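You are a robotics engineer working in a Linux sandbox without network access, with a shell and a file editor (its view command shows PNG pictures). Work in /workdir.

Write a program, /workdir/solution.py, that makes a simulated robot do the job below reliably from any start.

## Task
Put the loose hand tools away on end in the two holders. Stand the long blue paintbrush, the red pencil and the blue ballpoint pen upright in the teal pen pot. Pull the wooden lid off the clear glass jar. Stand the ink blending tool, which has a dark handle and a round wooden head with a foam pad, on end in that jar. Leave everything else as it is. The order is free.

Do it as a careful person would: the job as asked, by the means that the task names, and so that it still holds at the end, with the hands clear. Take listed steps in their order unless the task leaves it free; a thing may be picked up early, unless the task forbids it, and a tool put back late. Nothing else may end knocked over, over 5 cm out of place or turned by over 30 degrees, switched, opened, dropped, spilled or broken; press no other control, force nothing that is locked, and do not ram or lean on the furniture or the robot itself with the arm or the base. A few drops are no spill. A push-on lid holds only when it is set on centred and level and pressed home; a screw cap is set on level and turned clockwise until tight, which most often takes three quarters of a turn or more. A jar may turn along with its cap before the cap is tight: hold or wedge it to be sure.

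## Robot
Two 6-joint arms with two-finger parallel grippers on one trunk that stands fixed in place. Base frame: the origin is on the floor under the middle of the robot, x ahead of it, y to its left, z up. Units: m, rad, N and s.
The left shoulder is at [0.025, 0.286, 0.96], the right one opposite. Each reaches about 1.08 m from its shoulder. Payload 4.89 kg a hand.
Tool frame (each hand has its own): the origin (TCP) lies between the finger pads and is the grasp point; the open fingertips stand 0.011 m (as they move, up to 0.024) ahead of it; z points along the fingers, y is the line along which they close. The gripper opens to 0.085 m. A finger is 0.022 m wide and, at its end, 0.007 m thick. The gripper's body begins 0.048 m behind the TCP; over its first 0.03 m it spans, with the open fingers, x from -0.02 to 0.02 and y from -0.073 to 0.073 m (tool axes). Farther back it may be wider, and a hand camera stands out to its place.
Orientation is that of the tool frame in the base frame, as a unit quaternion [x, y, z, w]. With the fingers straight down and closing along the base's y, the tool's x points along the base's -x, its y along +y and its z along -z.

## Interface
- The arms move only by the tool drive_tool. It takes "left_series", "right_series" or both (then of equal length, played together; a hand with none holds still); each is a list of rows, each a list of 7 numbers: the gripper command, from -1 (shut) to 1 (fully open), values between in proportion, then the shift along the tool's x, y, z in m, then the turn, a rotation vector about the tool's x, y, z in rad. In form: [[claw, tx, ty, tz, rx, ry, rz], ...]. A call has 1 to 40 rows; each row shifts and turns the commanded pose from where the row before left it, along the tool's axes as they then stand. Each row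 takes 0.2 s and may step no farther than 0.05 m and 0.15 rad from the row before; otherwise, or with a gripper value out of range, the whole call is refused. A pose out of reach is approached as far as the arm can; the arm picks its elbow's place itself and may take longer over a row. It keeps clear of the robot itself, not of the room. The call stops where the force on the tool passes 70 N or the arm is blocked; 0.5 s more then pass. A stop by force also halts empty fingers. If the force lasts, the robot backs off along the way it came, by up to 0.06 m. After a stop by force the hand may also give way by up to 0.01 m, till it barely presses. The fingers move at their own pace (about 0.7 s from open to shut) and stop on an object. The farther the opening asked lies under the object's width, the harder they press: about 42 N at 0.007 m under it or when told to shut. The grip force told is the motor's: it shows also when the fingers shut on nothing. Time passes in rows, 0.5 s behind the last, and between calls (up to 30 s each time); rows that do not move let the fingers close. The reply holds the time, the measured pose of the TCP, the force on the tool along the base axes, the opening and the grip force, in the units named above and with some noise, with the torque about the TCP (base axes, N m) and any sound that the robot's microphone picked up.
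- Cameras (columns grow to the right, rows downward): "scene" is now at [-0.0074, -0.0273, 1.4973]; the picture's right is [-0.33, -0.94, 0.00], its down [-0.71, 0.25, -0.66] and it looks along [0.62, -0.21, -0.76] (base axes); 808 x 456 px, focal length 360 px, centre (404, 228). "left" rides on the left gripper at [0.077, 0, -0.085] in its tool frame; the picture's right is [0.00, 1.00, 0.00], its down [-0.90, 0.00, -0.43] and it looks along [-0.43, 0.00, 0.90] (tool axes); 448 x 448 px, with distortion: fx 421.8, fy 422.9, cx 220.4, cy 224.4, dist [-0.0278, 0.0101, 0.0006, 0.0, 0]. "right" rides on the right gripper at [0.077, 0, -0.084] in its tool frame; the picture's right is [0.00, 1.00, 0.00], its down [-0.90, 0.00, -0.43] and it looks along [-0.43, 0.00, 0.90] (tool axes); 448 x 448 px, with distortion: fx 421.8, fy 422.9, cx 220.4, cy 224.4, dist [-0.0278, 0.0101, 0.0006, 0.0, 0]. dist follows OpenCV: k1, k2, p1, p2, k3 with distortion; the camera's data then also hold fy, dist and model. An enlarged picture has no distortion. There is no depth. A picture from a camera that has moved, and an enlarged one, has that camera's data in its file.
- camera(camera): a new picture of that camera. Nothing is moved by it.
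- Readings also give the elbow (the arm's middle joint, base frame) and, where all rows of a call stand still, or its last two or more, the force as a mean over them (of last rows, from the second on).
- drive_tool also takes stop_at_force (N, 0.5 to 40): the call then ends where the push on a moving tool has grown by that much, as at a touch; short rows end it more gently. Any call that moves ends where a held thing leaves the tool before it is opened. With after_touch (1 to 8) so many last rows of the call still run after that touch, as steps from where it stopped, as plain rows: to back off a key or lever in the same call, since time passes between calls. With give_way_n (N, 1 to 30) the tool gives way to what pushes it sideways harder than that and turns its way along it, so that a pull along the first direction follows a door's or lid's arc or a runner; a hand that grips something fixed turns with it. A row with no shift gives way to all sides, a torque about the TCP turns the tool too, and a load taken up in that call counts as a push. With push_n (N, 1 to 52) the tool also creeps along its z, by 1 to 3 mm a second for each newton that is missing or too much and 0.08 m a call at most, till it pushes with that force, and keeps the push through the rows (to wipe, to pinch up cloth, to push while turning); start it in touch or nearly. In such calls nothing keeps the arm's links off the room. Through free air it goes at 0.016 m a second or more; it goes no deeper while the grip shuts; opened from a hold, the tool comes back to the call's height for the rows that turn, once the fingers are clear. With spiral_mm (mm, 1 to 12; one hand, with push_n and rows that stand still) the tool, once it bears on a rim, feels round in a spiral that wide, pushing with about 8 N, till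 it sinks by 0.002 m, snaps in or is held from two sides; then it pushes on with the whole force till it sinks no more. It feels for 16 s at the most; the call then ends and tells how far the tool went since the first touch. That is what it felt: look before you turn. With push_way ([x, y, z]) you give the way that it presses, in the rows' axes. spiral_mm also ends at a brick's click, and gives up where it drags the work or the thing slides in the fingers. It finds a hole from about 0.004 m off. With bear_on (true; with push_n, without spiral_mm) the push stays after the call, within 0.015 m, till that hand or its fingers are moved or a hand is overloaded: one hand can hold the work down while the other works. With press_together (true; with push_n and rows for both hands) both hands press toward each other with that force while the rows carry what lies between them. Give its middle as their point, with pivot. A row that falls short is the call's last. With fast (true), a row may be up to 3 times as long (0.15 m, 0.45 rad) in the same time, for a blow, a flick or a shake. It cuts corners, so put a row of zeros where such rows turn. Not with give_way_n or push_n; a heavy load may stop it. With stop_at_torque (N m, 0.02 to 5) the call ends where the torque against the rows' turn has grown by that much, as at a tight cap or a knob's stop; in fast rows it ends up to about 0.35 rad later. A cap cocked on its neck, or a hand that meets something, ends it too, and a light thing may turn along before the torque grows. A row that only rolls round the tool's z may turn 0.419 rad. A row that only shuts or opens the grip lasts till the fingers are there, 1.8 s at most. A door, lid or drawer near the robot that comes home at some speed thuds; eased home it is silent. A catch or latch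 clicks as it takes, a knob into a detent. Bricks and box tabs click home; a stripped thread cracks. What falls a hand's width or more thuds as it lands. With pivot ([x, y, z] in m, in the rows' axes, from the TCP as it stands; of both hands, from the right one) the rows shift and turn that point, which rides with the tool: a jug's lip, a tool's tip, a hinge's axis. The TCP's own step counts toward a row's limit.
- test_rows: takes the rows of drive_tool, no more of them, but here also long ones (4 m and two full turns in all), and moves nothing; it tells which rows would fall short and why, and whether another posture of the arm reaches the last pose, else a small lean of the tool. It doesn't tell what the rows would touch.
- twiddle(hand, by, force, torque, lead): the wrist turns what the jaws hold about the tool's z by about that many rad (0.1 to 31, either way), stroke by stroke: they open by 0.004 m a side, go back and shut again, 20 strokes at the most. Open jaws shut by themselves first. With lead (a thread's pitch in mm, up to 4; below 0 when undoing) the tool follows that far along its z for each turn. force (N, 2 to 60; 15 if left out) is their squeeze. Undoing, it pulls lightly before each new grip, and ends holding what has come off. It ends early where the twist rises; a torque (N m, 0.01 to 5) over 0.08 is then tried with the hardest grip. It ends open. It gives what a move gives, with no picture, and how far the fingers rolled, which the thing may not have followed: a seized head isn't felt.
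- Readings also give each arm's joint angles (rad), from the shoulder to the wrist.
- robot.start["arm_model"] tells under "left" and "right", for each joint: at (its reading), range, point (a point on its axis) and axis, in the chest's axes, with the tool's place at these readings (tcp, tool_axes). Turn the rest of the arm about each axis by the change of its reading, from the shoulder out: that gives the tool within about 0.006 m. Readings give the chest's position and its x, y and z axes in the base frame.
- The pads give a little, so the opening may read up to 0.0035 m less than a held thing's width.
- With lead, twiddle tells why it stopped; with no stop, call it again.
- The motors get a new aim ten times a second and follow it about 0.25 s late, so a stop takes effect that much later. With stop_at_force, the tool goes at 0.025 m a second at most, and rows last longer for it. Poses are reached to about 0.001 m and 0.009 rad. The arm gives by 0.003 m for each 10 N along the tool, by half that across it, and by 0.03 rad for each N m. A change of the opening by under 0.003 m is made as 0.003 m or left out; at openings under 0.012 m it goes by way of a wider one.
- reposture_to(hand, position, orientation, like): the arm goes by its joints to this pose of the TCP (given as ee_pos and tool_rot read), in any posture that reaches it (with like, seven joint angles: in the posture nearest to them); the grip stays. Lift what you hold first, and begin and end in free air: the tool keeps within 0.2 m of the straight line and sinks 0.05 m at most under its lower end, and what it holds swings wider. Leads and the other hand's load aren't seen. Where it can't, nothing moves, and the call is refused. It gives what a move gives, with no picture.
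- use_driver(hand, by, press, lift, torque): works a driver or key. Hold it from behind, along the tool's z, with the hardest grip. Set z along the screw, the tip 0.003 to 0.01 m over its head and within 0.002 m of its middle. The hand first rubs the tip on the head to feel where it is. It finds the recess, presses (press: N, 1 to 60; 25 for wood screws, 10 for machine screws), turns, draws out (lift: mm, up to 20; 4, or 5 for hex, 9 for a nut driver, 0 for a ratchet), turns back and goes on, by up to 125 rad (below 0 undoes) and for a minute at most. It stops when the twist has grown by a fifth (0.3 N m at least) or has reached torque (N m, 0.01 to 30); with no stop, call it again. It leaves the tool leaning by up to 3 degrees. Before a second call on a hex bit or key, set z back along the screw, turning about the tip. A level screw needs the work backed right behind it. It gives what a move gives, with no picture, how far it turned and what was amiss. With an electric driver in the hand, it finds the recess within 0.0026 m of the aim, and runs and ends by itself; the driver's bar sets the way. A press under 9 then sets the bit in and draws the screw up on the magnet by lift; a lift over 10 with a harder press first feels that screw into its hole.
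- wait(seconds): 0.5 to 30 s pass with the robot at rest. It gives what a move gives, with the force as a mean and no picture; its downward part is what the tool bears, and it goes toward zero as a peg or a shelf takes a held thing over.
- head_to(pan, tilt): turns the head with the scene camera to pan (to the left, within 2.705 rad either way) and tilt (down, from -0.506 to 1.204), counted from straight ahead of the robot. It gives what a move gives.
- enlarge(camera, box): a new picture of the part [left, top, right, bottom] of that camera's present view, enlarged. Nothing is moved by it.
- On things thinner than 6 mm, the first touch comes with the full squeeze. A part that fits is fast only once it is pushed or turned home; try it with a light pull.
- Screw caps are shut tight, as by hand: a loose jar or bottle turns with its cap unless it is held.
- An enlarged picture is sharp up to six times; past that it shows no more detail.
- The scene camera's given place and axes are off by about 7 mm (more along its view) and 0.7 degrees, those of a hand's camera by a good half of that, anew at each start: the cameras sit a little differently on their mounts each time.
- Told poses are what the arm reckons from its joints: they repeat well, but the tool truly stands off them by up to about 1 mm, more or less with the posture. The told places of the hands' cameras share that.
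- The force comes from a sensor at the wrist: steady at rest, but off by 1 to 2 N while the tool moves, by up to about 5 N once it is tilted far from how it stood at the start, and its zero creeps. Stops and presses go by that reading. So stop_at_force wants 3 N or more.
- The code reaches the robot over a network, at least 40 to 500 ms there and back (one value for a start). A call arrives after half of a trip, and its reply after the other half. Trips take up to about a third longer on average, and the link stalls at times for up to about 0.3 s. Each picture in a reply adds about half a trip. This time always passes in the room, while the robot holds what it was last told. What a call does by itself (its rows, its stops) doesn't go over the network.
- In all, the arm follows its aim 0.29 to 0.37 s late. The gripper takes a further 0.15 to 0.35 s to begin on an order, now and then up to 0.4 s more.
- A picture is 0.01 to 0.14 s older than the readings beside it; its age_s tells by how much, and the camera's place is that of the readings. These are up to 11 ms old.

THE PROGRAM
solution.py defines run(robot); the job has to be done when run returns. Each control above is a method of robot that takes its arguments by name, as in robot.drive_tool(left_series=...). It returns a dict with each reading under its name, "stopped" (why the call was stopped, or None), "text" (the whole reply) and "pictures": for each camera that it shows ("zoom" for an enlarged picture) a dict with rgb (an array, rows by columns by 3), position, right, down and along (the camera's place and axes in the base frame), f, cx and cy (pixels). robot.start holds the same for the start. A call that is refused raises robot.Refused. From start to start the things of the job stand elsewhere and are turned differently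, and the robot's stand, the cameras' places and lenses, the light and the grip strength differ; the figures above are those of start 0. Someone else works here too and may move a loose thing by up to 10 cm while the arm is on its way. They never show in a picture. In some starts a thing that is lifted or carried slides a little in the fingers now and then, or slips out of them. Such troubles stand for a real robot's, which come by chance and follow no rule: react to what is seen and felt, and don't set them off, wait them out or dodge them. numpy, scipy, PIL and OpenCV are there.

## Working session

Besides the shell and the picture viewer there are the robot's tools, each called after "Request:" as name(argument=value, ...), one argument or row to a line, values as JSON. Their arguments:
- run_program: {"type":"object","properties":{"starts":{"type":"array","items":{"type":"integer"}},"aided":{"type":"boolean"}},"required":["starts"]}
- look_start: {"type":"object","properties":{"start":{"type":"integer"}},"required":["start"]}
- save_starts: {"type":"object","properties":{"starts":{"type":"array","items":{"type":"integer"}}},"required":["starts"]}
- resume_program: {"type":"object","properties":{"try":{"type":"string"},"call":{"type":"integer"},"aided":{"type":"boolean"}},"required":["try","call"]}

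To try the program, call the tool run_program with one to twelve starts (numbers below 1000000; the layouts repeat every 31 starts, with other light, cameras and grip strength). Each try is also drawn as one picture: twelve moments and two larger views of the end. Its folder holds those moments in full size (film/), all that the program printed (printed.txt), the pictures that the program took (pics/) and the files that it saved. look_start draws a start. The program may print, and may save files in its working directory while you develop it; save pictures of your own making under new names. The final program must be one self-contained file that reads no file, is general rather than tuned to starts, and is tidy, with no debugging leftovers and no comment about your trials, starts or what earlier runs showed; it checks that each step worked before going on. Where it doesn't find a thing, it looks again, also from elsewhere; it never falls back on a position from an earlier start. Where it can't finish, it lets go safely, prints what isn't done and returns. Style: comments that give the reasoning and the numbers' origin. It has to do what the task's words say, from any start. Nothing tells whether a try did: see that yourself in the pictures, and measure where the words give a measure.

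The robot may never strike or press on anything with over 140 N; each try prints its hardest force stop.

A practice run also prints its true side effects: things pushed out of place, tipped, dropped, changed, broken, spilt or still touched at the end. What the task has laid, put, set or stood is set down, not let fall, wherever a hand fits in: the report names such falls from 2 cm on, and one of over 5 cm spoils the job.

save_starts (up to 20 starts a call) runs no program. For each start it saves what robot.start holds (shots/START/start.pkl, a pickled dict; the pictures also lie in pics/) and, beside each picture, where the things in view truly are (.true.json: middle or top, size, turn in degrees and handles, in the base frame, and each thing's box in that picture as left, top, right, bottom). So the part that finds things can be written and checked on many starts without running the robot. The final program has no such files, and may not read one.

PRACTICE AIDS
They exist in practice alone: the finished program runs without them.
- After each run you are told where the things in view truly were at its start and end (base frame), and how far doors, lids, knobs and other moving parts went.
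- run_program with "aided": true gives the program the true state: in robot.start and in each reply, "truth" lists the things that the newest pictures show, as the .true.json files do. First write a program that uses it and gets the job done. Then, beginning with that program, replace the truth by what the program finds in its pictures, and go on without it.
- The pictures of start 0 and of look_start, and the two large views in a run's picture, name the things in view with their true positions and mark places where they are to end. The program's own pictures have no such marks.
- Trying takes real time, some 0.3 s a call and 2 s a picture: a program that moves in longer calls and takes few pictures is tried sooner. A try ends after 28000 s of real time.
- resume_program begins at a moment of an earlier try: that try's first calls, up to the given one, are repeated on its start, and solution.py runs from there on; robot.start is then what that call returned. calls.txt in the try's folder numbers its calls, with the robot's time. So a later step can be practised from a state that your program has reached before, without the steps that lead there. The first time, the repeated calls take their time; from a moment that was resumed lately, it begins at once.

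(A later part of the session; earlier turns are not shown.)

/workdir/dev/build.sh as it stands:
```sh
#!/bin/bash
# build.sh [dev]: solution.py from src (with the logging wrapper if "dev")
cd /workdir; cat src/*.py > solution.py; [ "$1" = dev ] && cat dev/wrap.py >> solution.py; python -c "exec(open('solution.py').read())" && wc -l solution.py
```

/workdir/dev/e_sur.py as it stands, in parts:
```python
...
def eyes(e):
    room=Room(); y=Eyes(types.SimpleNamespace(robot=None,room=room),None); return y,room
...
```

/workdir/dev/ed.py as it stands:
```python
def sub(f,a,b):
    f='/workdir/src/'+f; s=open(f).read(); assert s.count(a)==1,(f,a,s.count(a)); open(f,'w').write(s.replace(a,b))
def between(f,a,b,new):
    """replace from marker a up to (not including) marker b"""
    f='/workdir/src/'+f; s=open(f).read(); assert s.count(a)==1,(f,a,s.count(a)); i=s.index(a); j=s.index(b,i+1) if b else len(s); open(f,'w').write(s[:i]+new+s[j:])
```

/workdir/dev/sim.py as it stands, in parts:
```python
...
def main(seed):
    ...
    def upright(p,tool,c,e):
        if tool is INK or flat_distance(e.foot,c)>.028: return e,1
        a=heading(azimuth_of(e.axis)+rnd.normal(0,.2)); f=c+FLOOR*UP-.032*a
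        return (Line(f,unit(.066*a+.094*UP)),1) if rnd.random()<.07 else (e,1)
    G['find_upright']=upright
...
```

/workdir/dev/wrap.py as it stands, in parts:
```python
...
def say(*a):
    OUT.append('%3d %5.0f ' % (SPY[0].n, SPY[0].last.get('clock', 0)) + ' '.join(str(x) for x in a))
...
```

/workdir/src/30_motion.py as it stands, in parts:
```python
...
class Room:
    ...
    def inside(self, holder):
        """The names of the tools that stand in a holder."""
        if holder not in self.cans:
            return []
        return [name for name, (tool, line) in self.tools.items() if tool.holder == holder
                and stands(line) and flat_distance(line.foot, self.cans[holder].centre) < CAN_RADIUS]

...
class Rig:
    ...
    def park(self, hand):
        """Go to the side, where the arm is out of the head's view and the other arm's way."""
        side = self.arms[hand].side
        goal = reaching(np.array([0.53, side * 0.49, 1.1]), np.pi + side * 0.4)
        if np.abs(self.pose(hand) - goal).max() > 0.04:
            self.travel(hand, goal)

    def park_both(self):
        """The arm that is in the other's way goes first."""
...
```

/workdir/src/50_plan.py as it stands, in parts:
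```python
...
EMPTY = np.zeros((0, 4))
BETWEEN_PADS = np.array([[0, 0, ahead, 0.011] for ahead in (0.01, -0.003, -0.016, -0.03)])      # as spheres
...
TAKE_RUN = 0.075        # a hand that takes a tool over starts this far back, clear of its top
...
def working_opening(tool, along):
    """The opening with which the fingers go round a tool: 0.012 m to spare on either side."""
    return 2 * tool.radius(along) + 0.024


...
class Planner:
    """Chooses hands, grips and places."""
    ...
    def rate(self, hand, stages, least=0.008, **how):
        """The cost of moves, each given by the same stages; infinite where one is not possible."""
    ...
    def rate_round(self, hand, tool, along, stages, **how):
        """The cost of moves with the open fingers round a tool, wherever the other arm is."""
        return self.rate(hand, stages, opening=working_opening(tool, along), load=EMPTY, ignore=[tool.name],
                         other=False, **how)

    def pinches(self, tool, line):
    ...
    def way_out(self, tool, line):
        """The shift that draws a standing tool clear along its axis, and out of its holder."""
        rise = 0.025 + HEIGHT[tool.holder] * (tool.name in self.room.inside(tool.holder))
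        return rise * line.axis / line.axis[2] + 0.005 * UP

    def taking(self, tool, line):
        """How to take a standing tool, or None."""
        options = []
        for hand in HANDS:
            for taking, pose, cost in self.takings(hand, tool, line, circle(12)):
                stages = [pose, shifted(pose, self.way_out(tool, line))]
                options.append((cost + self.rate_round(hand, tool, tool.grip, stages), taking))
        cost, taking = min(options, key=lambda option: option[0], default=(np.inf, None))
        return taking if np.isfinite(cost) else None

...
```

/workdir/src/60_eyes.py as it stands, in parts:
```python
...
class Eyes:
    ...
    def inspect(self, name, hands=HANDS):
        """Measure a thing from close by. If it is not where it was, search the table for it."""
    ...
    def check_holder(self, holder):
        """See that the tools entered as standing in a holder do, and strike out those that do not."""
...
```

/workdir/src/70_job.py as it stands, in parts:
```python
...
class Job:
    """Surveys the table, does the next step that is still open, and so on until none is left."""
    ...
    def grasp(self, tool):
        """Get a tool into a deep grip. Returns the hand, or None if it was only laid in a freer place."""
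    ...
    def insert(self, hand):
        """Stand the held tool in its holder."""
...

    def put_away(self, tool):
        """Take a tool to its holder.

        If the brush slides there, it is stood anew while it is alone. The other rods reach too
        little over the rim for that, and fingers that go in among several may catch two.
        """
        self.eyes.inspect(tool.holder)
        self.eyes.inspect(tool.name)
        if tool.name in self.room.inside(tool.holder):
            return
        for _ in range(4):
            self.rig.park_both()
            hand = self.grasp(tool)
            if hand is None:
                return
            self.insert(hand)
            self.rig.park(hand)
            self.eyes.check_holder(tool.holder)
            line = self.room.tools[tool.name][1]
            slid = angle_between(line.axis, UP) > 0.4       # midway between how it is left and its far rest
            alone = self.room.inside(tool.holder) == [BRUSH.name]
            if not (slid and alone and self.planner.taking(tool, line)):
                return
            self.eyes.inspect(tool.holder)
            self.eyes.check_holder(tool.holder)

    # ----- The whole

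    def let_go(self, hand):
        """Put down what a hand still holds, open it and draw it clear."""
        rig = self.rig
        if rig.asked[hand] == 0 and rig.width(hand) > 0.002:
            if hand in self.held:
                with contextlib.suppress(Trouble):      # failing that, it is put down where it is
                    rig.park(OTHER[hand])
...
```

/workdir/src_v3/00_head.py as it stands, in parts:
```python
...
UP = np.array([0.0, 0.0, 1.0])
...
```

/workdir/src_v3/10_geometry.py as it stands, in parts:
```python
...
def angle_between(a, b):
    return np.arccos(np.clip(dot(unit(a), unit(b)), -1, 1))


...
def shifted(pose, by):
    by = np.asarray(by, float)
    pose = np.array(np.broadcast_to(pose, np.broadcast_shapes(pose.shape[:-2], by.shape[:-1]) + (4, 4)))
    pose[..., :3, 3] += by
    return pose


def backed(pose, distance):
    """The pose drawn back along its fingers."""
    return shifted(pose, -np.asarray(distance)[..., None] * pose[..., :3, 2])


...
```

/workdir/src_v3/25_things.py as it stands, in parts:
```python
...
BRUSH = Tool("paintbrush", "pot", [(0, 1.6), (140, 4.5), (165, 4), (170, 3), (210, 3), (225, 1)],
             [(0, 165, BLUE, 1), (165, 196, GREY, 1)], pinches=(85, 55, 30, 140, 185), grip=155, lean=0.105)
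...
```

```bash
cd /workdir; cp -r src src_v4; cat > /tmp/e.py <<'E'
exec(open('/workdir/dev/ed.py').read())
f='70_job.py'
between(f,'    def put_away(self, tool):','    # ----- The whole','''    def brush_needs_righting(self):
        """Whether the brush has slid in the pot, and a hand can get at it.

        The other rods reach too little over the rim to be taken again.
        """
        if BRUSH.name not in self.room.inside("pot"):
            return False
        line = self.room.tools[BRUSH.name][1]
        slid = angle_between(line.axis, UP) > 0.4       # midway between how it is left and its far rest
        return slid and self.planner.taking(BRUSH, line) is not None

    def put_away(self, tool):
        """Take a tool to its holder. If the brush slides in the pot meanwhile, it is stood anew."""
        self.eyes.inspect(tool.holder)
        self.eyes.inspect(tool.name)
        if tool.name in self.room.inside(tool.holder):
            return
        for _ in range(4):
            self.rig.park_both()
            hand = self.grasp(tool)
            if hand is None:
                return
            self.insert(hand)
            self.rig.park(hand)
            self.eyes.check_holder(tool.holder)
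            if not self.brush_needs_righting():
                return
            tool = BRUSH
            self.eyes.inspect("pot")
            self.eyes.check_holder("pot")

''')
f='50_plan.py'
sub(f,'''        return self.rate(hand, stages, opening=working_opening(tool, along), load=EMPTY, ignore=[tool.name],
                         other=False, **how)
''','''        how = {"opening": working_opening(tool, along), "load": EMPTY, **how}
        return self.rate(hand, stages, ignore=[tool.name], other=False, **how)
''')
sub(f,'''                options.append((cost + self.rate_round(hand, tool, tool.grip, stages), taking))
''','''                # No second rod may come between the pads.
                cost += self.rate_round(hand, tool, tool.grip, stages, load=BETWEEN_PADS)
                options.append((cost, taking))
''')
sub(f,'''                stages = [pose, shifted(pose, self.way_out(tool, line))]
''','''                stages = [backed(pose, TAKE_RUN / 2), pose, shifted(pose, self.way_out(tool, line))]
''')
E
python /tmp/e.py; cat > dev/x20.py <<'E'

# ---- experiment: the brush is let go so that it slides, and is righted only once all three rods are in
_need = Job.brush_needs_righting
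def _later(s):
    if len(s.room.inside('pot')) < 3: return False
    r = _need(s); say('  need', r); return r
Job.brush_needs_righting = _later
_lean = Planner.leanings
def _leanings(s, tool):
    BRUSH.lean = 0.105 if [n for n in s.room.inside('pot') if n != BRUSH.name] else 0.3
    return _lean(s, tool)
Planner.leanings = _leanings
E
cd dev; export OMP_NUM_THREADS=1 OPENBLAS_NUM_THREADS=1; sed -e 's/if rnd.random()<.07 else/if rnd.random()<(.5 if tool is BRUSH else 0) else/' sim.py > sim2.py; timeout 550 python sim2.py r 0 16
```

```text
  0        t526 cpu27 lid7 ink P5 ink 11 painP7 pain24 penP5 pen16 pencP2 penc23  
  1        t745 cpu31 lid9 ink P5 ink 11 painP20 pain62 penP3 pen15 pencP3 penc16  
  2        t711 cpu25 lid6 ink P6 ink 8 painP16 pain53 penP3 pen16 pencP3 penc15  
  3        t918 cpu41 lid8 ink P5 ink 12 painP25 pain70 penP3 pen15 pencP3 penc18  
  4        t488 cpu21 lid7 ink P5 ink 11 painP6 pain14 penP6 pen15 pencP3 penc15  
  5        t523 cpu29 lid4 ink P5 ink 9 painP8 pain23 penP3 pen16 pencP2 penc17  
  6        t759 cpu32 lid4 ink P5 ink 10 painP20 pain60 penP6 pen15 pencP2 penc17  
  7        t794 cpu35 lid6 ink P6 ink 10 painP24 pain58 penP5 pen16 pencP5 penc24  
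  8        t809 cpu38 lid4 ink P5 ink 9 painP30 pain70 penP3 pen16 pencP3 penc16  
  9        t658 cpu30 lid5 ink P5 ink 9 painP11 pain38 penP3 pen15 pencP3 penc14  
 10        t683 cpu28 lid4 ink P5 ink 9 painP16 pain50 penP4 pen16 pencP7 penc15  
 11        t647 cpu34 lid8 ink P5 ink 12 painP12 pain34 penP3 pen20 pencP3 penc17  
 12        t675 cpu30 lid7 ink P5 ink 9 painP17 pain49 penP4 pen15 pencP3 penc19  
 13        t622 cpu30 lid5 ink P5 ink 11 painP15 pain38 penP3 pen14 pencP9 penc25  
 14        t544 cpu17 lid4 ink P7 ink 11 painP9 pain26 penP3 pen15 pencP8 penc15  
 15        t494 cpu27 lid4 ink P6 ink 12 painP2 pain18 penP3 pen15 pencP3 penc17  
```

```bash
cd /workdir; dev/build.sh dev; cat dev/x20.py >> solution.py
```

```text
2280 solution.py
```

Request:
run_program(
  starts=[322,323,324,325,326,327,328,329,330,331],
  aided=true,
)

```text
start 322: the program ran to its end; ended at 931 s after 439 calls; force stops 0; side effects: none; picture: runs/028_start322/film.png
truly, at the start (base frame, m): art brush middle [0.841, 0.173, 0.765], turned -60.0 degrees; teal pen pot middle [0.714, 0.019, 0.809], turned 169.0 degrees; pencil middle [0.638, 0.249, 0.764], turned 90.0 degrees; pen middle [0.754, -0.338, 0.765], turned -6.0 degrees; glass storage jar middle [0.773, -0.124, 0.807], turned -157.0 degrees; ink blending tool middle [0.794, 0.36, 0.775], turned -90.0 degrees; lid middle [0.773, -0.124, 0.857], turned -157.0 degrees
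truly, at the end (base frame, m): art brush middle [0.716, 0.053, 0.876], turned 98.0 degrees; teal pen pot middle [0.715, 0.018, 0.809], turned 169.0 degrees; pencil middle [0.69, 0.001, 0.849], turned -149.0 degrees; pen middle [0.737, 0.001, 0.834], turned 123.0 degrees; glass storage jar middle [0.774, -0.124, 0.807], turned -157.0 degrees; ink blending tool middle [0.776, -0.115, 0.805], turned -126.0 degrees
truly, parts that move: bottom page margin turns from -150 (shut) to 150 (open) degrees: 0 at the start, 0 to 0 on the way, 0 at the end; lower page margin turns from -150 (shut) to 150 (open) degrees: -0 at the start, -0 to -0 on the way, -0 at the end; embossing folder lid turns from 0 (shut) to 78 (open) degrees: -0 at the start, -0 to -0 on the way, -0 at the end; press bed slides from 0 (shut) to 165 (open) mm: 0 at the start, 0 to 0 on the way, 0 at the end; press crank turns from 0 (shut) to 360 (open) degrees: 0 at the start, 0 to 0 on the way, 0 at the end; leaf tape end turns from -70 (shut) to 70 (open) degrees: 0 at the start, 0 to 0 on the way, 0 at the end
The job is done.
calls 439 pics 81 real 1161 cpu 119

start 323: the program ran to its end; ended at 828 s after 390 calls; force stops 0; side effects: none; picture: runs/028_start323/film.png
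truly, at the start (base frame, m): art brush middle [0.752, 0.244, 0.765], turned 3.0 degrees; teal pen pot middle [0.835, 0.028, 0.809], turned 173.0 degrees; pencil middle [0.815, 0.142, 0.764], turned -1.0 degrees; pen middle [0.82, -0.255, 0.765], turned -56.0 degrees; glass storage jar middle [0.671, -0.309, 0.807], turned -99.0 degrees; ink blending tool middle [0.794, 0.31, 0.775], turned -90.0 degrees; lid middle [0.671, -0.309, 0.857], turned -99.0 degrees
truly, at the end (base frame, m): art brush middle [0.836, 0.062, 0.876], turned 70.0 degrees; teal pen pot middle [0.834, 0.028, 0.809], turned 173.0 degrees; pencil middle [0.808, 0.012, 0.849], turned -147.0 degrees; pen middle [0.856, 0.014, 0.834], turned 151.0 degrees; glass storage jar middle [0.671, -0.309, 0.807], turned -99.0 degrees; ink blending tool middle [0.676, -0.312, 0.805], turned 145.0 degrees
truly, parts that move: press crank turns from 0 (shut) to 360 (open) degrees: 0 at the start, 0 to 0 on the way, 0 at the end; embossing folder lid turns from 0 (shut) to 78 (open) degrees: -0 at the start, -0 to -0 on the way, -0 at the end; bottom page margin turns from -150 (shut) to 150 (open) degrees: 0 at the start, 0 to 0 on the way, 0 at the end; lower page margin turns from -150 (shut) to 150 (open) degrees: -0 at the start, -0 to -0 on the way, -0 at the end; press bed slides from 0 (shut) to 165 (open) mm: 0 at the start, 0 to 0 on the way, 0 at the end
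The job is done.
calls 390 pics 75 real 1120 cpu 116

start 324: the program ran to its end; ended at 902 s after 430 calls; force stops 0; side effects: none; picture: runs/028_start324/film.png
truly, at the start (base frame, m): art brush middle [0.866, 0.201, 0.765], turned -65.0 degrees; teal pen pot middle [0.916, -0.147, 0.809], turned 79.0 degrees; pencil middle [0.775, 0.201, 0.764], turned 87.0 degrees; pen middle [0.822, -0.367, 0.765], turned -91.0 degrees; glass storage jar middle [0.735, -0.163, 0.807], turned -142.0 degrees; ink blending tool middle [0.844, 0.36, 0.775], turned -90.0 degrees; lid middle [0.735, -0.163, 0.857], turned -142.0 degrees
truly, at the end (base frame, m): art brush middle [0.914, -0.182, 0.876], turned -78.0 degrees; teal pen pot middle [0.916, -0.147, 0.809], turned 80.0 degrees; pencil middle [0.947, -0.149, 0.849], turned -1.0 degrees; pen middle [0.891, -0.136, 0.834], turned -32.0 degrees; glass storage jar middle [0.736, -0.163, 0.807], turned -142.0 degrees; ink blending tool middle [0.737, -0.168, 0.805], turned 100.0 degrees
truly, parts that move: bottom page margin turns from -150 (shut) to 150 (open) degrees: 0 at the start, 0 to 0 on the way, 0 at the end; lower page margin turns from -150 (shut) to 150 (open) degrees: -0 at the start, -0 to -0 on the way, -0 at the end; embossing folder lid turns from 0 (shut) to 78 (open) degrees: -0 at the start, -0 to -0 on the way, -0 at the end; press bed slides from 0 (shut) to 165 (open) mm: 0 at the start, 0 to 0 on the way, 0 at the end; press crank turns from 0 (shut) to 360 (open) degrees: 0 at the start, 0 to 0 on the way, 0 at the end; dotted tape end turns from -70 (shut) to 70 (open) degrees: -0 at the start, -0 to -0 on the way, -0 at the end
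The job is done.
calls 430 pics 81 real 1180 cpu 119

start 325: the program ran to its end; ended at 1035 s after 417 calls; force stops 0; side effects: none; picture: runs/028_start325/film.png
truly, at the start (base frame, m): art brush middle [0.73, 0.073, 0.765], turned 113.0 degrees; teal pen pot middle [0.826, -0.096, 0.809], turned -81.0 degrees; pencil middle [0.685, -0.09, 0.764], turned 26.0 degrees; pen middle [0.668, -0.348, 0.765], turned -74.0 degrees; glass storage jar middle [0.808, -0.327, 0.807], turned -40.0 degrees; ink blending tool middle [0.744, 0.31, 0.775], turned -90.0 degrees; lid middle [0.808, -0.327, 0.857], turned -40.0 degrees
truly, at the end (base frame, m): art brush middle [0.828, -0.131, 0.876], turned -82.0 degrees; teal pen pot middle [0.826, -0.096, 0.809], turned -81.0 degrees; pencil middle [0.851, -0.079, 0.849], turned 30.0 degrees; pen middle [0.803, -0.081, 0.834], turned -36.0 degrees; glass storage jar middle [0.809, -0.327, 0.807], turned -37.0 degrees; ink blending tool middle [0.809, -0.324, 0.805], turned -171.0 degrees; lid middle [0.77, -0.541, 0.773], turned -41.0 degrees
truly, parts that move: press crank turns from 0 (shut) to 360 (open) degrees: 0 at the start, 0 to 0 on the way, 0 at the end; embossing folder lid turns from 0 (shut) to 78 (open) degrees: -0 at the start, -0 to -0 on the way, -0 at the end; press bed slides from 0 (shut) to 165 (open) mm: 0 at the start, 0 to 0 on the way, 0 at the end; bottom page margin turns from -150 (shut) to 150 (open) degrees: 0 at the start, 0 to 0 on the way, 0 at the end; lower page margin turns from -150 (shut) to 150 (open) degrees: -0 at the start, -0 to -0 on the way, -0 at the end
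The job is done.
calls 417 pics 81 real 1295 cpu 122

start 326: the program ran to its end; ended at 988 s after 478 calls; force stops 0; side effects: none; picture: runs/028_start326/film.png
truly, at the start (base frame, m): art brush middle [0.632, -0.003, 0.765], turned 54.0 degrees; teal pen pot middle [0.78, -0.255, 0.809], turned 154.0 degrees; pencil middle [0.826, -0.09, 0.764], turned -89.0 degrees; pen middle [0.638, -0.29, 0.765], turned -80.0 degrees; glass storage jar middle [0.695, -0.454, 0.807], turned -103.0 degrees; ink blending tool middle [0.744, 0.26, 0.775], turned -90.0 degrees; lid middle [0.695, -0.454, 0.857], turned -103.0 degrees; brown card offcut middle [0.869, -0.586, 0.76], turned -90.0 degrees; black rubber mallet middle [0.935, -0.541, 0.775], turned -90.0 degrees
truly, at the end (base frame, m): art brush middle [0.761, -0.288, 0.876], turned -129.0 degrees; teal pen pot middle [0.778, -0.257, 0.809], turned 155.0 degrees; pencil middle [0.764, -0.23, 0.849], turned 119.0 degrees; pen middle [0.804, -0.256, 0.834], turned 179.0 degrees; glass storage jar middle [0.698, -0.454, 0.807], turned -103.0 degrees; ink blending tool middle [0.7, -0.447, 0.805], turned 159.0 degrees
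truly, parts that move: embossing folder lid turns from 0 (shut) to 78 (open) degrees: -0 at the start, -0 to -0 on the way, -0 at the end; press bed slides from 0 (shut) to 165 (open) mm: 0 at the start, 0 to 0 on the way, 0 at the end; press crank turns from 0 (shut) to 360 (open) degrees: 0 at the start, 0 to 0 on the way, 0 at the end; bottom page margin turns from -150 (shut) to 150 (open) degrees: 0 at the start, 0 to 0 on the way, 0 at the end; lower page margin turns from -150 (shut) to 150 (open) degrees: -0 at the start, -0 to -0 on the way, -0 at the end
Could not put the jar back in its place: the jar is not in the right hand
The job is done.
calls 478 pics 91 real 1226 cpu 138

start 327: the program ran to its end; ended at 933 s after 443 calls; force stops 0; side effects: none; picture: runs/028_start327/film.png
truly, at the start (base frame, m): art brush middle [0.856, 0.248, 0.765], turned 4.0 degrees; teal pen pot middle [0.824, -0.135, 0.809], turned -66.0 degrees; pencil middle [0.681, 0.006, 0.764], turned -135.0 degrees; pen middle [0.67, -0.165, 0.765], turned 63.0 degrees; glass storage jar middle [0.842, -0.453, 0.807], turned 44.0 degrees; ink blending tool middle [0.794, 0.31, 0.775], turned -90.0 degrees; lid middle [0.842, -0.453, 0.857], turned 44.0 degrees
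truly, at the end (base frame, m): art brush middle [0.822, -0.171, 0.876], turned -68.0 degrees; teal pen pot middle [0.823, -0.135, 0.809], turned -66.0 degrees; pencil middle [0.854, -0.134, 0.849], turned 1.0 degrees; pen middle [0.799, -0.123, 0.834], turned -27.0 degrees; glass storage jar middle [0.842, -0.454, 0.807], turned 45.0 degrees; ink blending tool middle [0.846, -0.45, 0.805], turned -158.0 degrees; lid middle [0.708, -0.539, 0.773], turned 45.0 degrees
truly, parts that move: bottom page margin turns from -150 (shut) to 150 (open) degrees: 0 at the start, 0 to 0 on the way, 0 at the end; lower page margin turns from -150 (shut) to 150 (open) degrees: -0 at the start, -0 to -0 on the way, -0 at the end; leaf tape end turns from -70 (shut) to 70 (open) degrees: 0 at the start, 0 to 0 on the way, 0 at the end; embossing folder lid turns from 0 (shut) to 78 (open) degrees: -0 at the start, -0 to -0 on the way, -0 at the end; press bed slides from 0 (shut) to 165 (open) mm: 0 at the start, 0 to 0 on the way, 0 at the end; press crank turns from 0 (shut) to 360 (open) degrees: 0 at the start, 0 to 0 on the way, 0 at the end; dotted tape end turns from -70 (shut) to 70 (open) degrees: -0 at the start, -0 to -0 on the way, -0 at the end
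Could not stand the paintbrush in the pot: the left arm was stopped: stopped in row 6 (left hand): the held thing left the tool; the commanded pose is now the measured one
The job is done.
calls 443 pics 86 real 1223 cpu 131

start 328: the program ran to its end; ended at 1040 s after 411 calls; force stops 0; side effects: none; picture: runs/028_start328/film.png
truly, at the start (base frame, m): art brush middle [0.757, 0.112, 0.765], turned 95.0 degrees; teal pen pot middle [0.769, -0.139, 0.809], turned -82.0 degrees; pencil middle [0.672, 0.116, 0.764], turned -96.0 degrees; pen middle [0.75, -0.59, 0.765], turned -144.0 degrees; glass storage jar middle [0.797, -0.431, 0.807], turned -117.0 degrees; ink blending tool middle [0.744, 0.26, 0.775], turned -90.0 degrees; lid middle [0.797, -0.431, 0.857], turned -117.0 degrees
truly, at the end (base frame, m): art brush middle [0.751, -0.167, 0.876], turned -111.0 degrees; teal pen pot middle [0.768, -0.138, 0.809], turned -82.0 degrees; pencil middle [0.8, -0.139, 0.849], turned 2.0 degrees; pen middle [0.745, -0.123, 0.834], turned -39.0 degrees; glass storage jar middle [0.795, -0.433, 0.807], turned -117.0 degrees; ink blending tool middle [0.797, -0.43, 0.805], turned 176.0 degrees; lid middle [0.664, -0.508, 0.773], turned -117.0 degrees
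truly, parts that move: embossing folder lid turns from 0 (shut) to 78 (open) degrees: -0 at the start, -0 to -0 on the way, -0 at the end; press bed slides from 0 (shut) to 165 (open) mm: 0 at the start, 0 to 0 on the way, 0 at the end; press crank turns from 0 (shut) to 360 (open) degrees: 0 at the start, 0 to 0 on the way, 0 at the end; bottom page margin turns from -150 (shut) to 150 (open) degrees: 0 at the start, 0 to 0 on the way, 0 at the end; lower page margin turns from -150 (shut) to 150 (open) degrees: -0 at the start, -0 to -0 on the way, -0 at the end; leaf tape end turns from -70 (shut) to 70 (open) degrees: 0 at the start, 0 to 0 on the way, 0 at the end
The job is done.
calls 411 pics 80 real 1286 cpu 130

start 329: the program ran to its end; ended at 842 s after 417 calls; force stops 0; side effects: none; picture: runs/028_start329/film.png
truly, at the start (base frame, m): art brush middle [0.853, 0.293, 0.765], turned -179.0 degrees; teal pen pot middle [0.872, 0.162, 0.809], turned -175.0 degrees; pencil middle [0.712, 0.053, 0.764], turned 98.0 degrees; pen middle [0.825, -0.514, 0.765], turned 58.0 degrees; glass storage jar middle [0.727, -0.183, 0.807], turned -105.0 degrees; ink blending tool middle [0.794, 0.36, 0.775], turned -90.0 degrees; lid middle [0.727, -0.183, 0.857], turned -105.0 degrees
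truly, at the end (base frame, m): art brush middle [0.902, 0.167, 0.857], turned 3.0 degrees; teal pen pot middle [0.872, 0.163, 0.809], turned -174.0 degrees; pencil middle [0.854, 0.165, 0.836], turned 148.0 degrees; pen middle [0.875, 0.153, 0.823], turned 41.0 degrees; glass storage jar middle [0.726, -0.183, 0.807], turned -105.0 degrees; ink blending tool middle [0.723, -0.173, 0.805], turned -126.0 degrees
truly, parts that move: press crank turns from 0 (shut) to 360 (open) degrees: 0 at the start, 0 to 0 on the way, 0 at the end; bottom page margin turns from -150 (shut) to 150 (open) degrees: 0 at the start, 0 to 0 on the way, 0 at the end; lower page margin turns from -150 (shut) to 150 (open) degrees: -0 at the start, -0 to -0 on the way, -0 at the end; embossing folder lid turns from 0 (shut) to 78 (open) degrees: -0 at the start, -0 to -0 on the way, -0 at the end; press bed slides from 0 (shut) to 165 (open) mm: 0 at the start, 0 to 0 on the way, 0 at the end
Could not stand the pen in the pot: the right arm was stopped: stopped in row 15 (right hand): the held thing left the tool; the commanded pose is now the measured one
The job is done.
calls 417 pics 82 real 1146 cpu 116

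start 330: the program ran to its end; ended at 916 s after 419 calls; force stops 0; side effects: none; picture: runs/028_start330/film.png
truly, at the start (base frame, m): art brush middle [0.762, 0.06, 0.765], turned 82.0 degrees; teal pen pot middle [0.801, -0.121, 0.809], turned 144.0 degrees; pencil middle [0.637, 0.037, 0.764], turned -29.0 degrees; pen middle [0.634, -0.452, 0.765], turned -101.0 degrees; glass storage jar middle [0.727, -0.453, 0.807], turned -156.0 degrees; ink blending tool middle [0.744, 0.26, 0.775], turned -90.0 degrees; lid middle [0.727, -0.453, 0.857], turned -156.0 degrees
truly, at the end (base frame, m): art brush middle [0.801, -0.156, 0.876], turned -71.0 degrees; teal pen pot middle [0.799, -0.121, 0.809], turned 144.0 degrees; pencil middle [0.829, -0.123, 0.849], turned -5.0 degrees; pen middle [0.777, -0.107, 0.834], turned -38.0 degrees; glass storage jar middle [0.726, -0.455, 0.807], turned -156.0 degrees; ink blending tool middle [0.724, -0.444, 0.805], turned 156.0 degrees
truly, parts that move: embossing folder lid turns from 0 (shut) to 78 (open) degrees: -0 at the start, -0 to -0 on the way, -0 at the end; press bed slides from 0 (shut) to 165 (open) mm: 0 at the start, 0 to 0 on the way, 0 at the end; press crank turns from 0 (shut) to 360 (open) degrees: 0 at the start, 0 to 0 on the way, 0 at the end; steel roller turns from 0 (shut) to 360 (open) degrees: 0 at the start, 0 to 0 on the way, 0 at the end; bottom page margin turns from -150 (shut) to 150 (open) degrees: 0 at the start, 0 to 0 on the way, 0 at the end; lower page margin turns from -150 (shut) to 150 (open) degrees: -0 at the start, -0 to -0 on the way, -0 at the end
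The job is done.
calls 419 pics 81 real 1241 cpu 123

start 331: the program ran to its end; ended at 809 s after 387 calls; force stops 0; side effects: none; picture: runs/028_start331/film.png
truly, at the start (base frame, m): art brush middle [0.878, 0.114, 0.765], turned -89.0 degrees; teal pen pot middle [0.826, -0.061, 0.809], turned -173.0 degrees; pencil middle [0.784, 0.093, 0.764], turned -124.0 degrees; pen middle [0.865, -0.385, 0.765], turned 22.0 degrees; glass storage jar middle [0.814, -0.17, 0.807], turned -112.0 degrees; ink blending tool middle [0.844, 0.31, 0.775], turned -90.0 degrees; lid middle [0.814, -0.17, 0.857], turned -112.0 degrees
truly, at the end (base frame, m): art brush middle [0.826, -0.097, 0.876], turned -67.0 degrees; teal pen pot middle [0.826, -0.062, 0.809], turned -172.0 degrees; pencil middle [0.795, -0.063, 0.849], turned 180.0 degrees; pen middle [0.849, -0.05, 0.834], turned -151.0 degrees; glass storage jar middle [0.812, -0.17, 0.807], turned -112.0 degrees; ink blending tool middle [0.815, -0.165, 0.805], turned -126.0 degrees; lid middle [0.762, -0.303, 0.773], turned -113.0 degrees
truly, parts that move: bottom page margin turns from -150 (shut) to 150 (open) degrees: 0 at the start, 0 to 0 on the way, 0 at the end; lower page margin turns from -150 (shut) to 150 (open) degrees: -0 at the start, -0 to -0 on the way, -0 at the end; embossing folder lid turns from 0 (shut) to 78 (open) degrees: -0 at the start, -0 to -0 on the way, -0 at the end; press bed slides from 0 (shut) to 165 (open) mm: 0 at the start, 0 to 0 on the way, 0 at the end; press crank turns from 0 (shut) to 360 (open) degrees: 0 at the start, 0 to 0 on the way, 0 at the end
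The job is done.
calls 387 pics 75 real 1065 cpu 110
```

```bash
cd /workdir; for r in runs/028*; do echo ${r##*/} $(grep -E 'upright (paint|pen)|PUT_AWAY' $r/trace.txt | sed -n '/PUT_AWAY paint/,$p' | awk '{if($3=="PUT_AWAY") printf "| "; else printf "%s%s ", substr($4,1,4), $7}'); done; grep -v ' pic ' runs/028_start329/trace.txt | sed -n '/PUT_AWAY pen/,$p' | grep -vE 'strip|can (jar|lid)' | cut -c1-170; grep -v ' pic ' runs/028_start326/trace.txt | sed -n '/RETURN_JAR/,/PUT_AWAY/p' | grep -vE 'strip|can (pot|lid)'| cut -c1-150
```

```text
028_start322 | pain34 | pain34 pen9 | pain34 penc10 pen8 pain34 penc9 pen13 pain33 penc10 pen11 pain33 penc10 pen7 pain8 penc10 pen10 pain6 penc10 pen10
028_start323 | pain33 | pain33 pen5 | pain33 penc9 pen5 pain33 penc8 pen9 pain4 penc7 pen10 pain5 penc8 pen9
028_start324 | pain32 | pain33 pen9 | pain33 penc9 pen9 pain32 penc8 pen10 pain33 penc10 pen10 pain34 penc10 pen8 pain4 penc10 pen8 pain3 penc10 pen9
028_start325 | pain33 | pain33 pen8 | pain33 penc9 pen9 pain33 penc9 pen11 pain4 penc9 pen12 pain3 penc8 pen12
028_start326 | pain32 | pain33 pen8 | pain33 penc8 pen8 pain34 penc7 pen10 pain34 penc8 pen11 pain35 penc7 pen11 pain4 penc8 pen11 pain5 penc8 pen12
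028_start327 | | pain33 | pain33 pen13 | pain32 penc10 pen10 pain34 penc9 pen10 pain8 penc10 pen11 pain8 penc10 pen19
028_start328 | pain33 | pain33 pen11 | pain33 penc9 pen10 pain33 penc8 pen13 pain5 penc9 pen19 pain4 penc9 pen19
028_start329 | pain36 | | pain36 pen7 | pain36 penc10 pen8 pain34 penc9 pen8 pain34 penc31 pen29 pain34 penc35 pen34
028_start330 | pain34 | pain33 pen14 | pain34 penc11 pen14 pain35 penc11 pen9 pain8 penc12 pen8 pain8 penc13 pen11
028_start331 | pain33 | pain34 pen11 | pain33 penc10 pen11 pain33 penc9 pen12 pain2 penc8 pen13 pain2 penc8 pen13
208   402 PUT_AWAY pen
211   408   can pot [0.76] [0.8729 0.1617] err[-0.1 -1.3] reach 0.2
216   416   tools pen 0.97 err[-1.2  1.3] 0.3s
218   419   handover pen right @0.048 t0.0 f-1 [ 0.793  -0.37    0.8371] slant -0.55 roll 4.7 3.3s
218   419 PICK pen 
221   426   again pen 0.95 err[-1.6  1.5] moved [-0.4  0.2  0. ]
224   433   stop stopped in row 10 (right hand): the force on the tool change []
224   433   feel right True short [-0.1 -0.   5.7] last 10 F [0.3 0.1 0.3]
226   436   grip right 0.000 -> 0.0101
229   441   stop stopped in row 15 (right hand): the held thing left the tool []
229   441 TROUBLE in put_away the right arm was stopped: stopped in row 15 (right hand): the held thing left the tool; the commanded pose is now the measured one
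229   441 LET_GO left
230   445 LET_GO right
231   447   grip right 0.012 -> 0.0120
239   455   can pot [0.0, 0.87, 0.87] [0.8734 0.1628] err[ 0.4 -0.2] reach 0.03
239   455   tools pencil 0.97 err[-8.7 -0. ] | pen 0.94 err[-11.   -8.9] 1.7s
239   455 PUT_AWAY pen
242   462   can pot [0.77] [0.8722 0.1618] err[-0.8 -1.2] reach 0.2
247   469   tools pen 0.96 err[1.3 2.1] 0.3s
249   472   handover pen right @0.048 t0.0 f-1 [ 0.7392 -0.4345  0.8371] slant -0.55 roll 4.7 2.9s
249   472 PICK pen 
252   478   again pen 0.95 err[1.2 2.9] moved [-0.1  0.9  0. ]
255   485   stop stopped in row 10 (right hand): the force on the tool change []
255   485   feel right True short [-0.3 -0.2  5.9] last 10 F [0.4 0.3 0.8]
257   488   grip right 0.000 -> 0.0101
260   493 TAKE pen  
265   506   feel left False short [-0.  -0.2  0. ] last 5 F [-2.5  0.   0.4]
266   508   grip left 0.000 -> 0.0101
267   510   grip right 0.033 -> 0.0336
270   514 INSERT left
275   526   can pot [0.84] [0.8716 0.1624] err[-1.4 -0.6] reach 0.12
275   526   held pen 0.77 foot moved [-1.6  0.  -0.7] swing 0.5 err[-0.1  1.5 -0.4] prior err[ 0.7  0.7 -0.1]
280   547   stop stopped in row 30 (left hand): the force on the tool changed []
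280   547   feel left True short [-0.4 -0.6 23.8] last 50 F [-0.2  0.4  1. ]
282   552   grip left 0.032 -> 0.0315
291   568   upright paintbrush 0.65 lean 36 err[-1.4 -0.8 -1.2] prior err[-0.3 -0.1 -0.9]
291   568   upright pen 0.84 lean 7 err[3.4 0.7 0.4] prior err[-0.9  0.8 -0.1]
296   575   can pot [0.0, 0.78, 0.77] [0.8711 0.1635] err[-0.9  0.5] reach 0.03
296   575   tools pencil 0.96 err[-8.7  0. ] 0.9s
296   575 PUT_AWAY pencil
299   581   can pot [0.72] [0.8726 0.1622] err[ 0.6 -0.8] reach 0.2
302   584   tools pencil 0.97 err[-0.9  0.3] 0.5s
304   588   handover pencil right @0.065 t0.0 f1 [0.7245 0.0118 0.82  ] slant 0.55 roll 0.0 6.0s
304   588 PICK pencil 
307   599   again pencil 0.95 err[-0.6  0.3] moved [0.3 0.1 0. ]
310   605   stop stopped in row 9 (right hand): the force on the tool changed []
310   605   feel right True short [0.4 0.5 5.8] last 10 F [-0.4  0.1  0.5]
312   608   grip right 0.000 -> 0.0067
315   613 TAKE pencil  
320   624   feel left False short [-0.5 -0.3 -0.3] last 5 F [-1.5 -0.5 -0.2]
321   626   grip left 0.000 -> 0.0067
322   628   grip right 0.031 -> 0.0309
325   635 INSERT left
330   648   can pot [0.78] [0.8713 0.1651] err[-0.7  2.1] reach 0.12
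330   648   held pencil 0.78 foot moved [-2.9  0.   0.5] swing 0.9 err[-1.6  0.2  1.1] prior err[-3.  -0.2  0.1]
335   670   stop stopped in row 27 (left hand): the force on the tool changed []
335   670   feel left True short [ 0.3 -0.5 25.6] last 50 F [-0.2  1.7 -0.5]
337   675   grip left 0.030 -> 0.0300
346   690   upright paintbrush 0.74 lean 36 err[-0.4 -1.3 -0.8] prior err[-1.  -1.5 -1.2]
346   690   upright pencil 0.95 lean 10 err[-1.5 -0.6 -0.3] prior err[ 0.9  1.3 -0.3]
346   690   upright pen 0.95 lean 8 err[ 3.8 -2.   0.3] prior err[4.8 1.1 0.4]
346   690   need True
349   699   can pot [0.8] [0.8711 0.1633] err[-0.9  0.3] reach 0.2
357   713   upright paintbrush 0.67 lean 34 err[-2.1 -2.5  1.4] prior err[-1.8 -0.2 -0.8]
357   713   upright pencil 0.95 lean 9 err[-0.7 -0.3 -0.1] prior err[-3.   0.5 -0.3]
357   713   upright pen 0.98 lean 8 err[2.7 0.3 0.3] prior err[ 2.3 -0.9  0.3]
359   722 TAKE paintbrush 
364   734   feel left False short [-0.4 -0.3 -0.1] last 5 F [-0.6  2.5 -1.4]
365   735   grip left 0.000 -> 0.0092
367   741 INSERT left
372   751   can pot [0.76] [0.8732 0.1644] err[1.2 1.4] reach 0.12
372   751   held paintbrush 0.89 foot moved [-1.9  0.   3.3] swing 0.7 err[-0.8  1.6 -1. ] prior err[-2.5  3.3 -0.2]
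378   775   stop stopped in row 32 (left hand): the force on the tool changed []
378   775   feel left True short [ 0.4  0.  20.5] last 50 F [-1.1  0.3  0.4]
380   780   grip left 0.030 -> 0.0309
391   797   upright paintbrush 0.83 lean 34 err[0.3 1.  0.6] prior err[-30.9  29.3  19.1]
391   797   upright pencil 0.56 lean 31 err[-2.4  9.7  2. ] prior err[ -8.7 -19.3  12.9]
391   797   upright pen 0.55 lean 29 err[-5.7 -3.3  2.8] prior err[25.7  8.3 11.3]
391   797   need False
396   806   can pot [0.0, 0.73, 0.73] [0.8725 0.1632] err[0.5 0.2] reach 0.03
396   806   tools  0.0s
396   806 CHECK
404   820   upright ink blending tool 0.67 lean 5 err[ 1.8  2.2 -1.7] prior err[ 1.1 -1.5 -1.6]
412   832   upright paintbrush 0.83 lean 34 err[1.6 0.1 0.2] prior err[0.3 1.  0.6]
412   832   upright pencil 0.9 lean 35 err[ 4.3  4.4 -1.2] prior err[-2.4  9.7  2. ]
412   832   upright pen 0.96 lean 34 err[-4.6  2.3 -0.3] prior err[-5.7 -3.3  2.8]
417   841   can pot [0.0, 0.73, 0.73] [0.8727 0.1647] err[0.7 1.7] reach 0.03
417   841   tools  0.0s
 94   168 RETURN_JAR
 97   178   can jar [0.89] [ 0.7356 -0.0196] err[-0.4  1.4] reach 0.2
102   186   can jar [0.78] [ 0.7363 -0.0202] err[0.3 0.8] reach 0.03
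104   195   feel right False short [ 0.8 -0.   0.5] last 32 F [-0.2 -0.1 -0.1]
105   198   grip right 0.000 -> 0.0000
105   198 TROUBLE in return_jar the jar is not in the right hand
105   198 LET_GO left
106   200 LET_GO right
107   202   grip right 0.012 -> 0.0119
115   211   can jar [0.0, 0.66, 0.66] [ 0.7009 -0.0461] err[32.9 -2.1] reach 0.03
115   211   tools paintb 1.0 err[ 9.5 -1.1] | ink bl 0.93 err[17.  -4.4] | pen 0.91 err[8.1 3.4] | pencil 0.85 err[ 6.6 -3.8] 5.5s
115   211 RETURN_JAR
118   221   can jar [0.9] [ 0.6706 -0.0424] err[2.6 1.6] reach 0.2
123   229   can jar [0.8] [ 0.6675 -0.0436] err[-0.5  0.4] reach 0.03
125   238   feel right False short [ 0.6 -0.4  0.9] last 32 F [0.4 0.3 0.6]
126   240   grip right 0.000 -> 0.0788
129   254   stop stopped in row 20 (right hand): the force on the tool change []
129   254   feel right True short [ 2.  -0.2 15.8] last 32 F [ 0.6  0.1 -1.9]
130   255   grip right 0.085 -> 0.0850
136   261   can jar [0.89, 0.88, 0.0] [ 0.7018 -0.45  ] err[3.8 4. ] reach 0.03
136   261   tools paintb 1.0 err[ 9.4 -1.3] | pencil 0.99 err[ 6.1 -3.9] | ink bl 0.93 err[16.9 -4.3] | pen 0.91 err[8.  3.3] 5.9s
136   261 PUT_AWAY ink blending tool
```

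```bash
cd /workdir; dev/build.sh dev; cp -r src src_v5
```

```text
2280 solution.py
```

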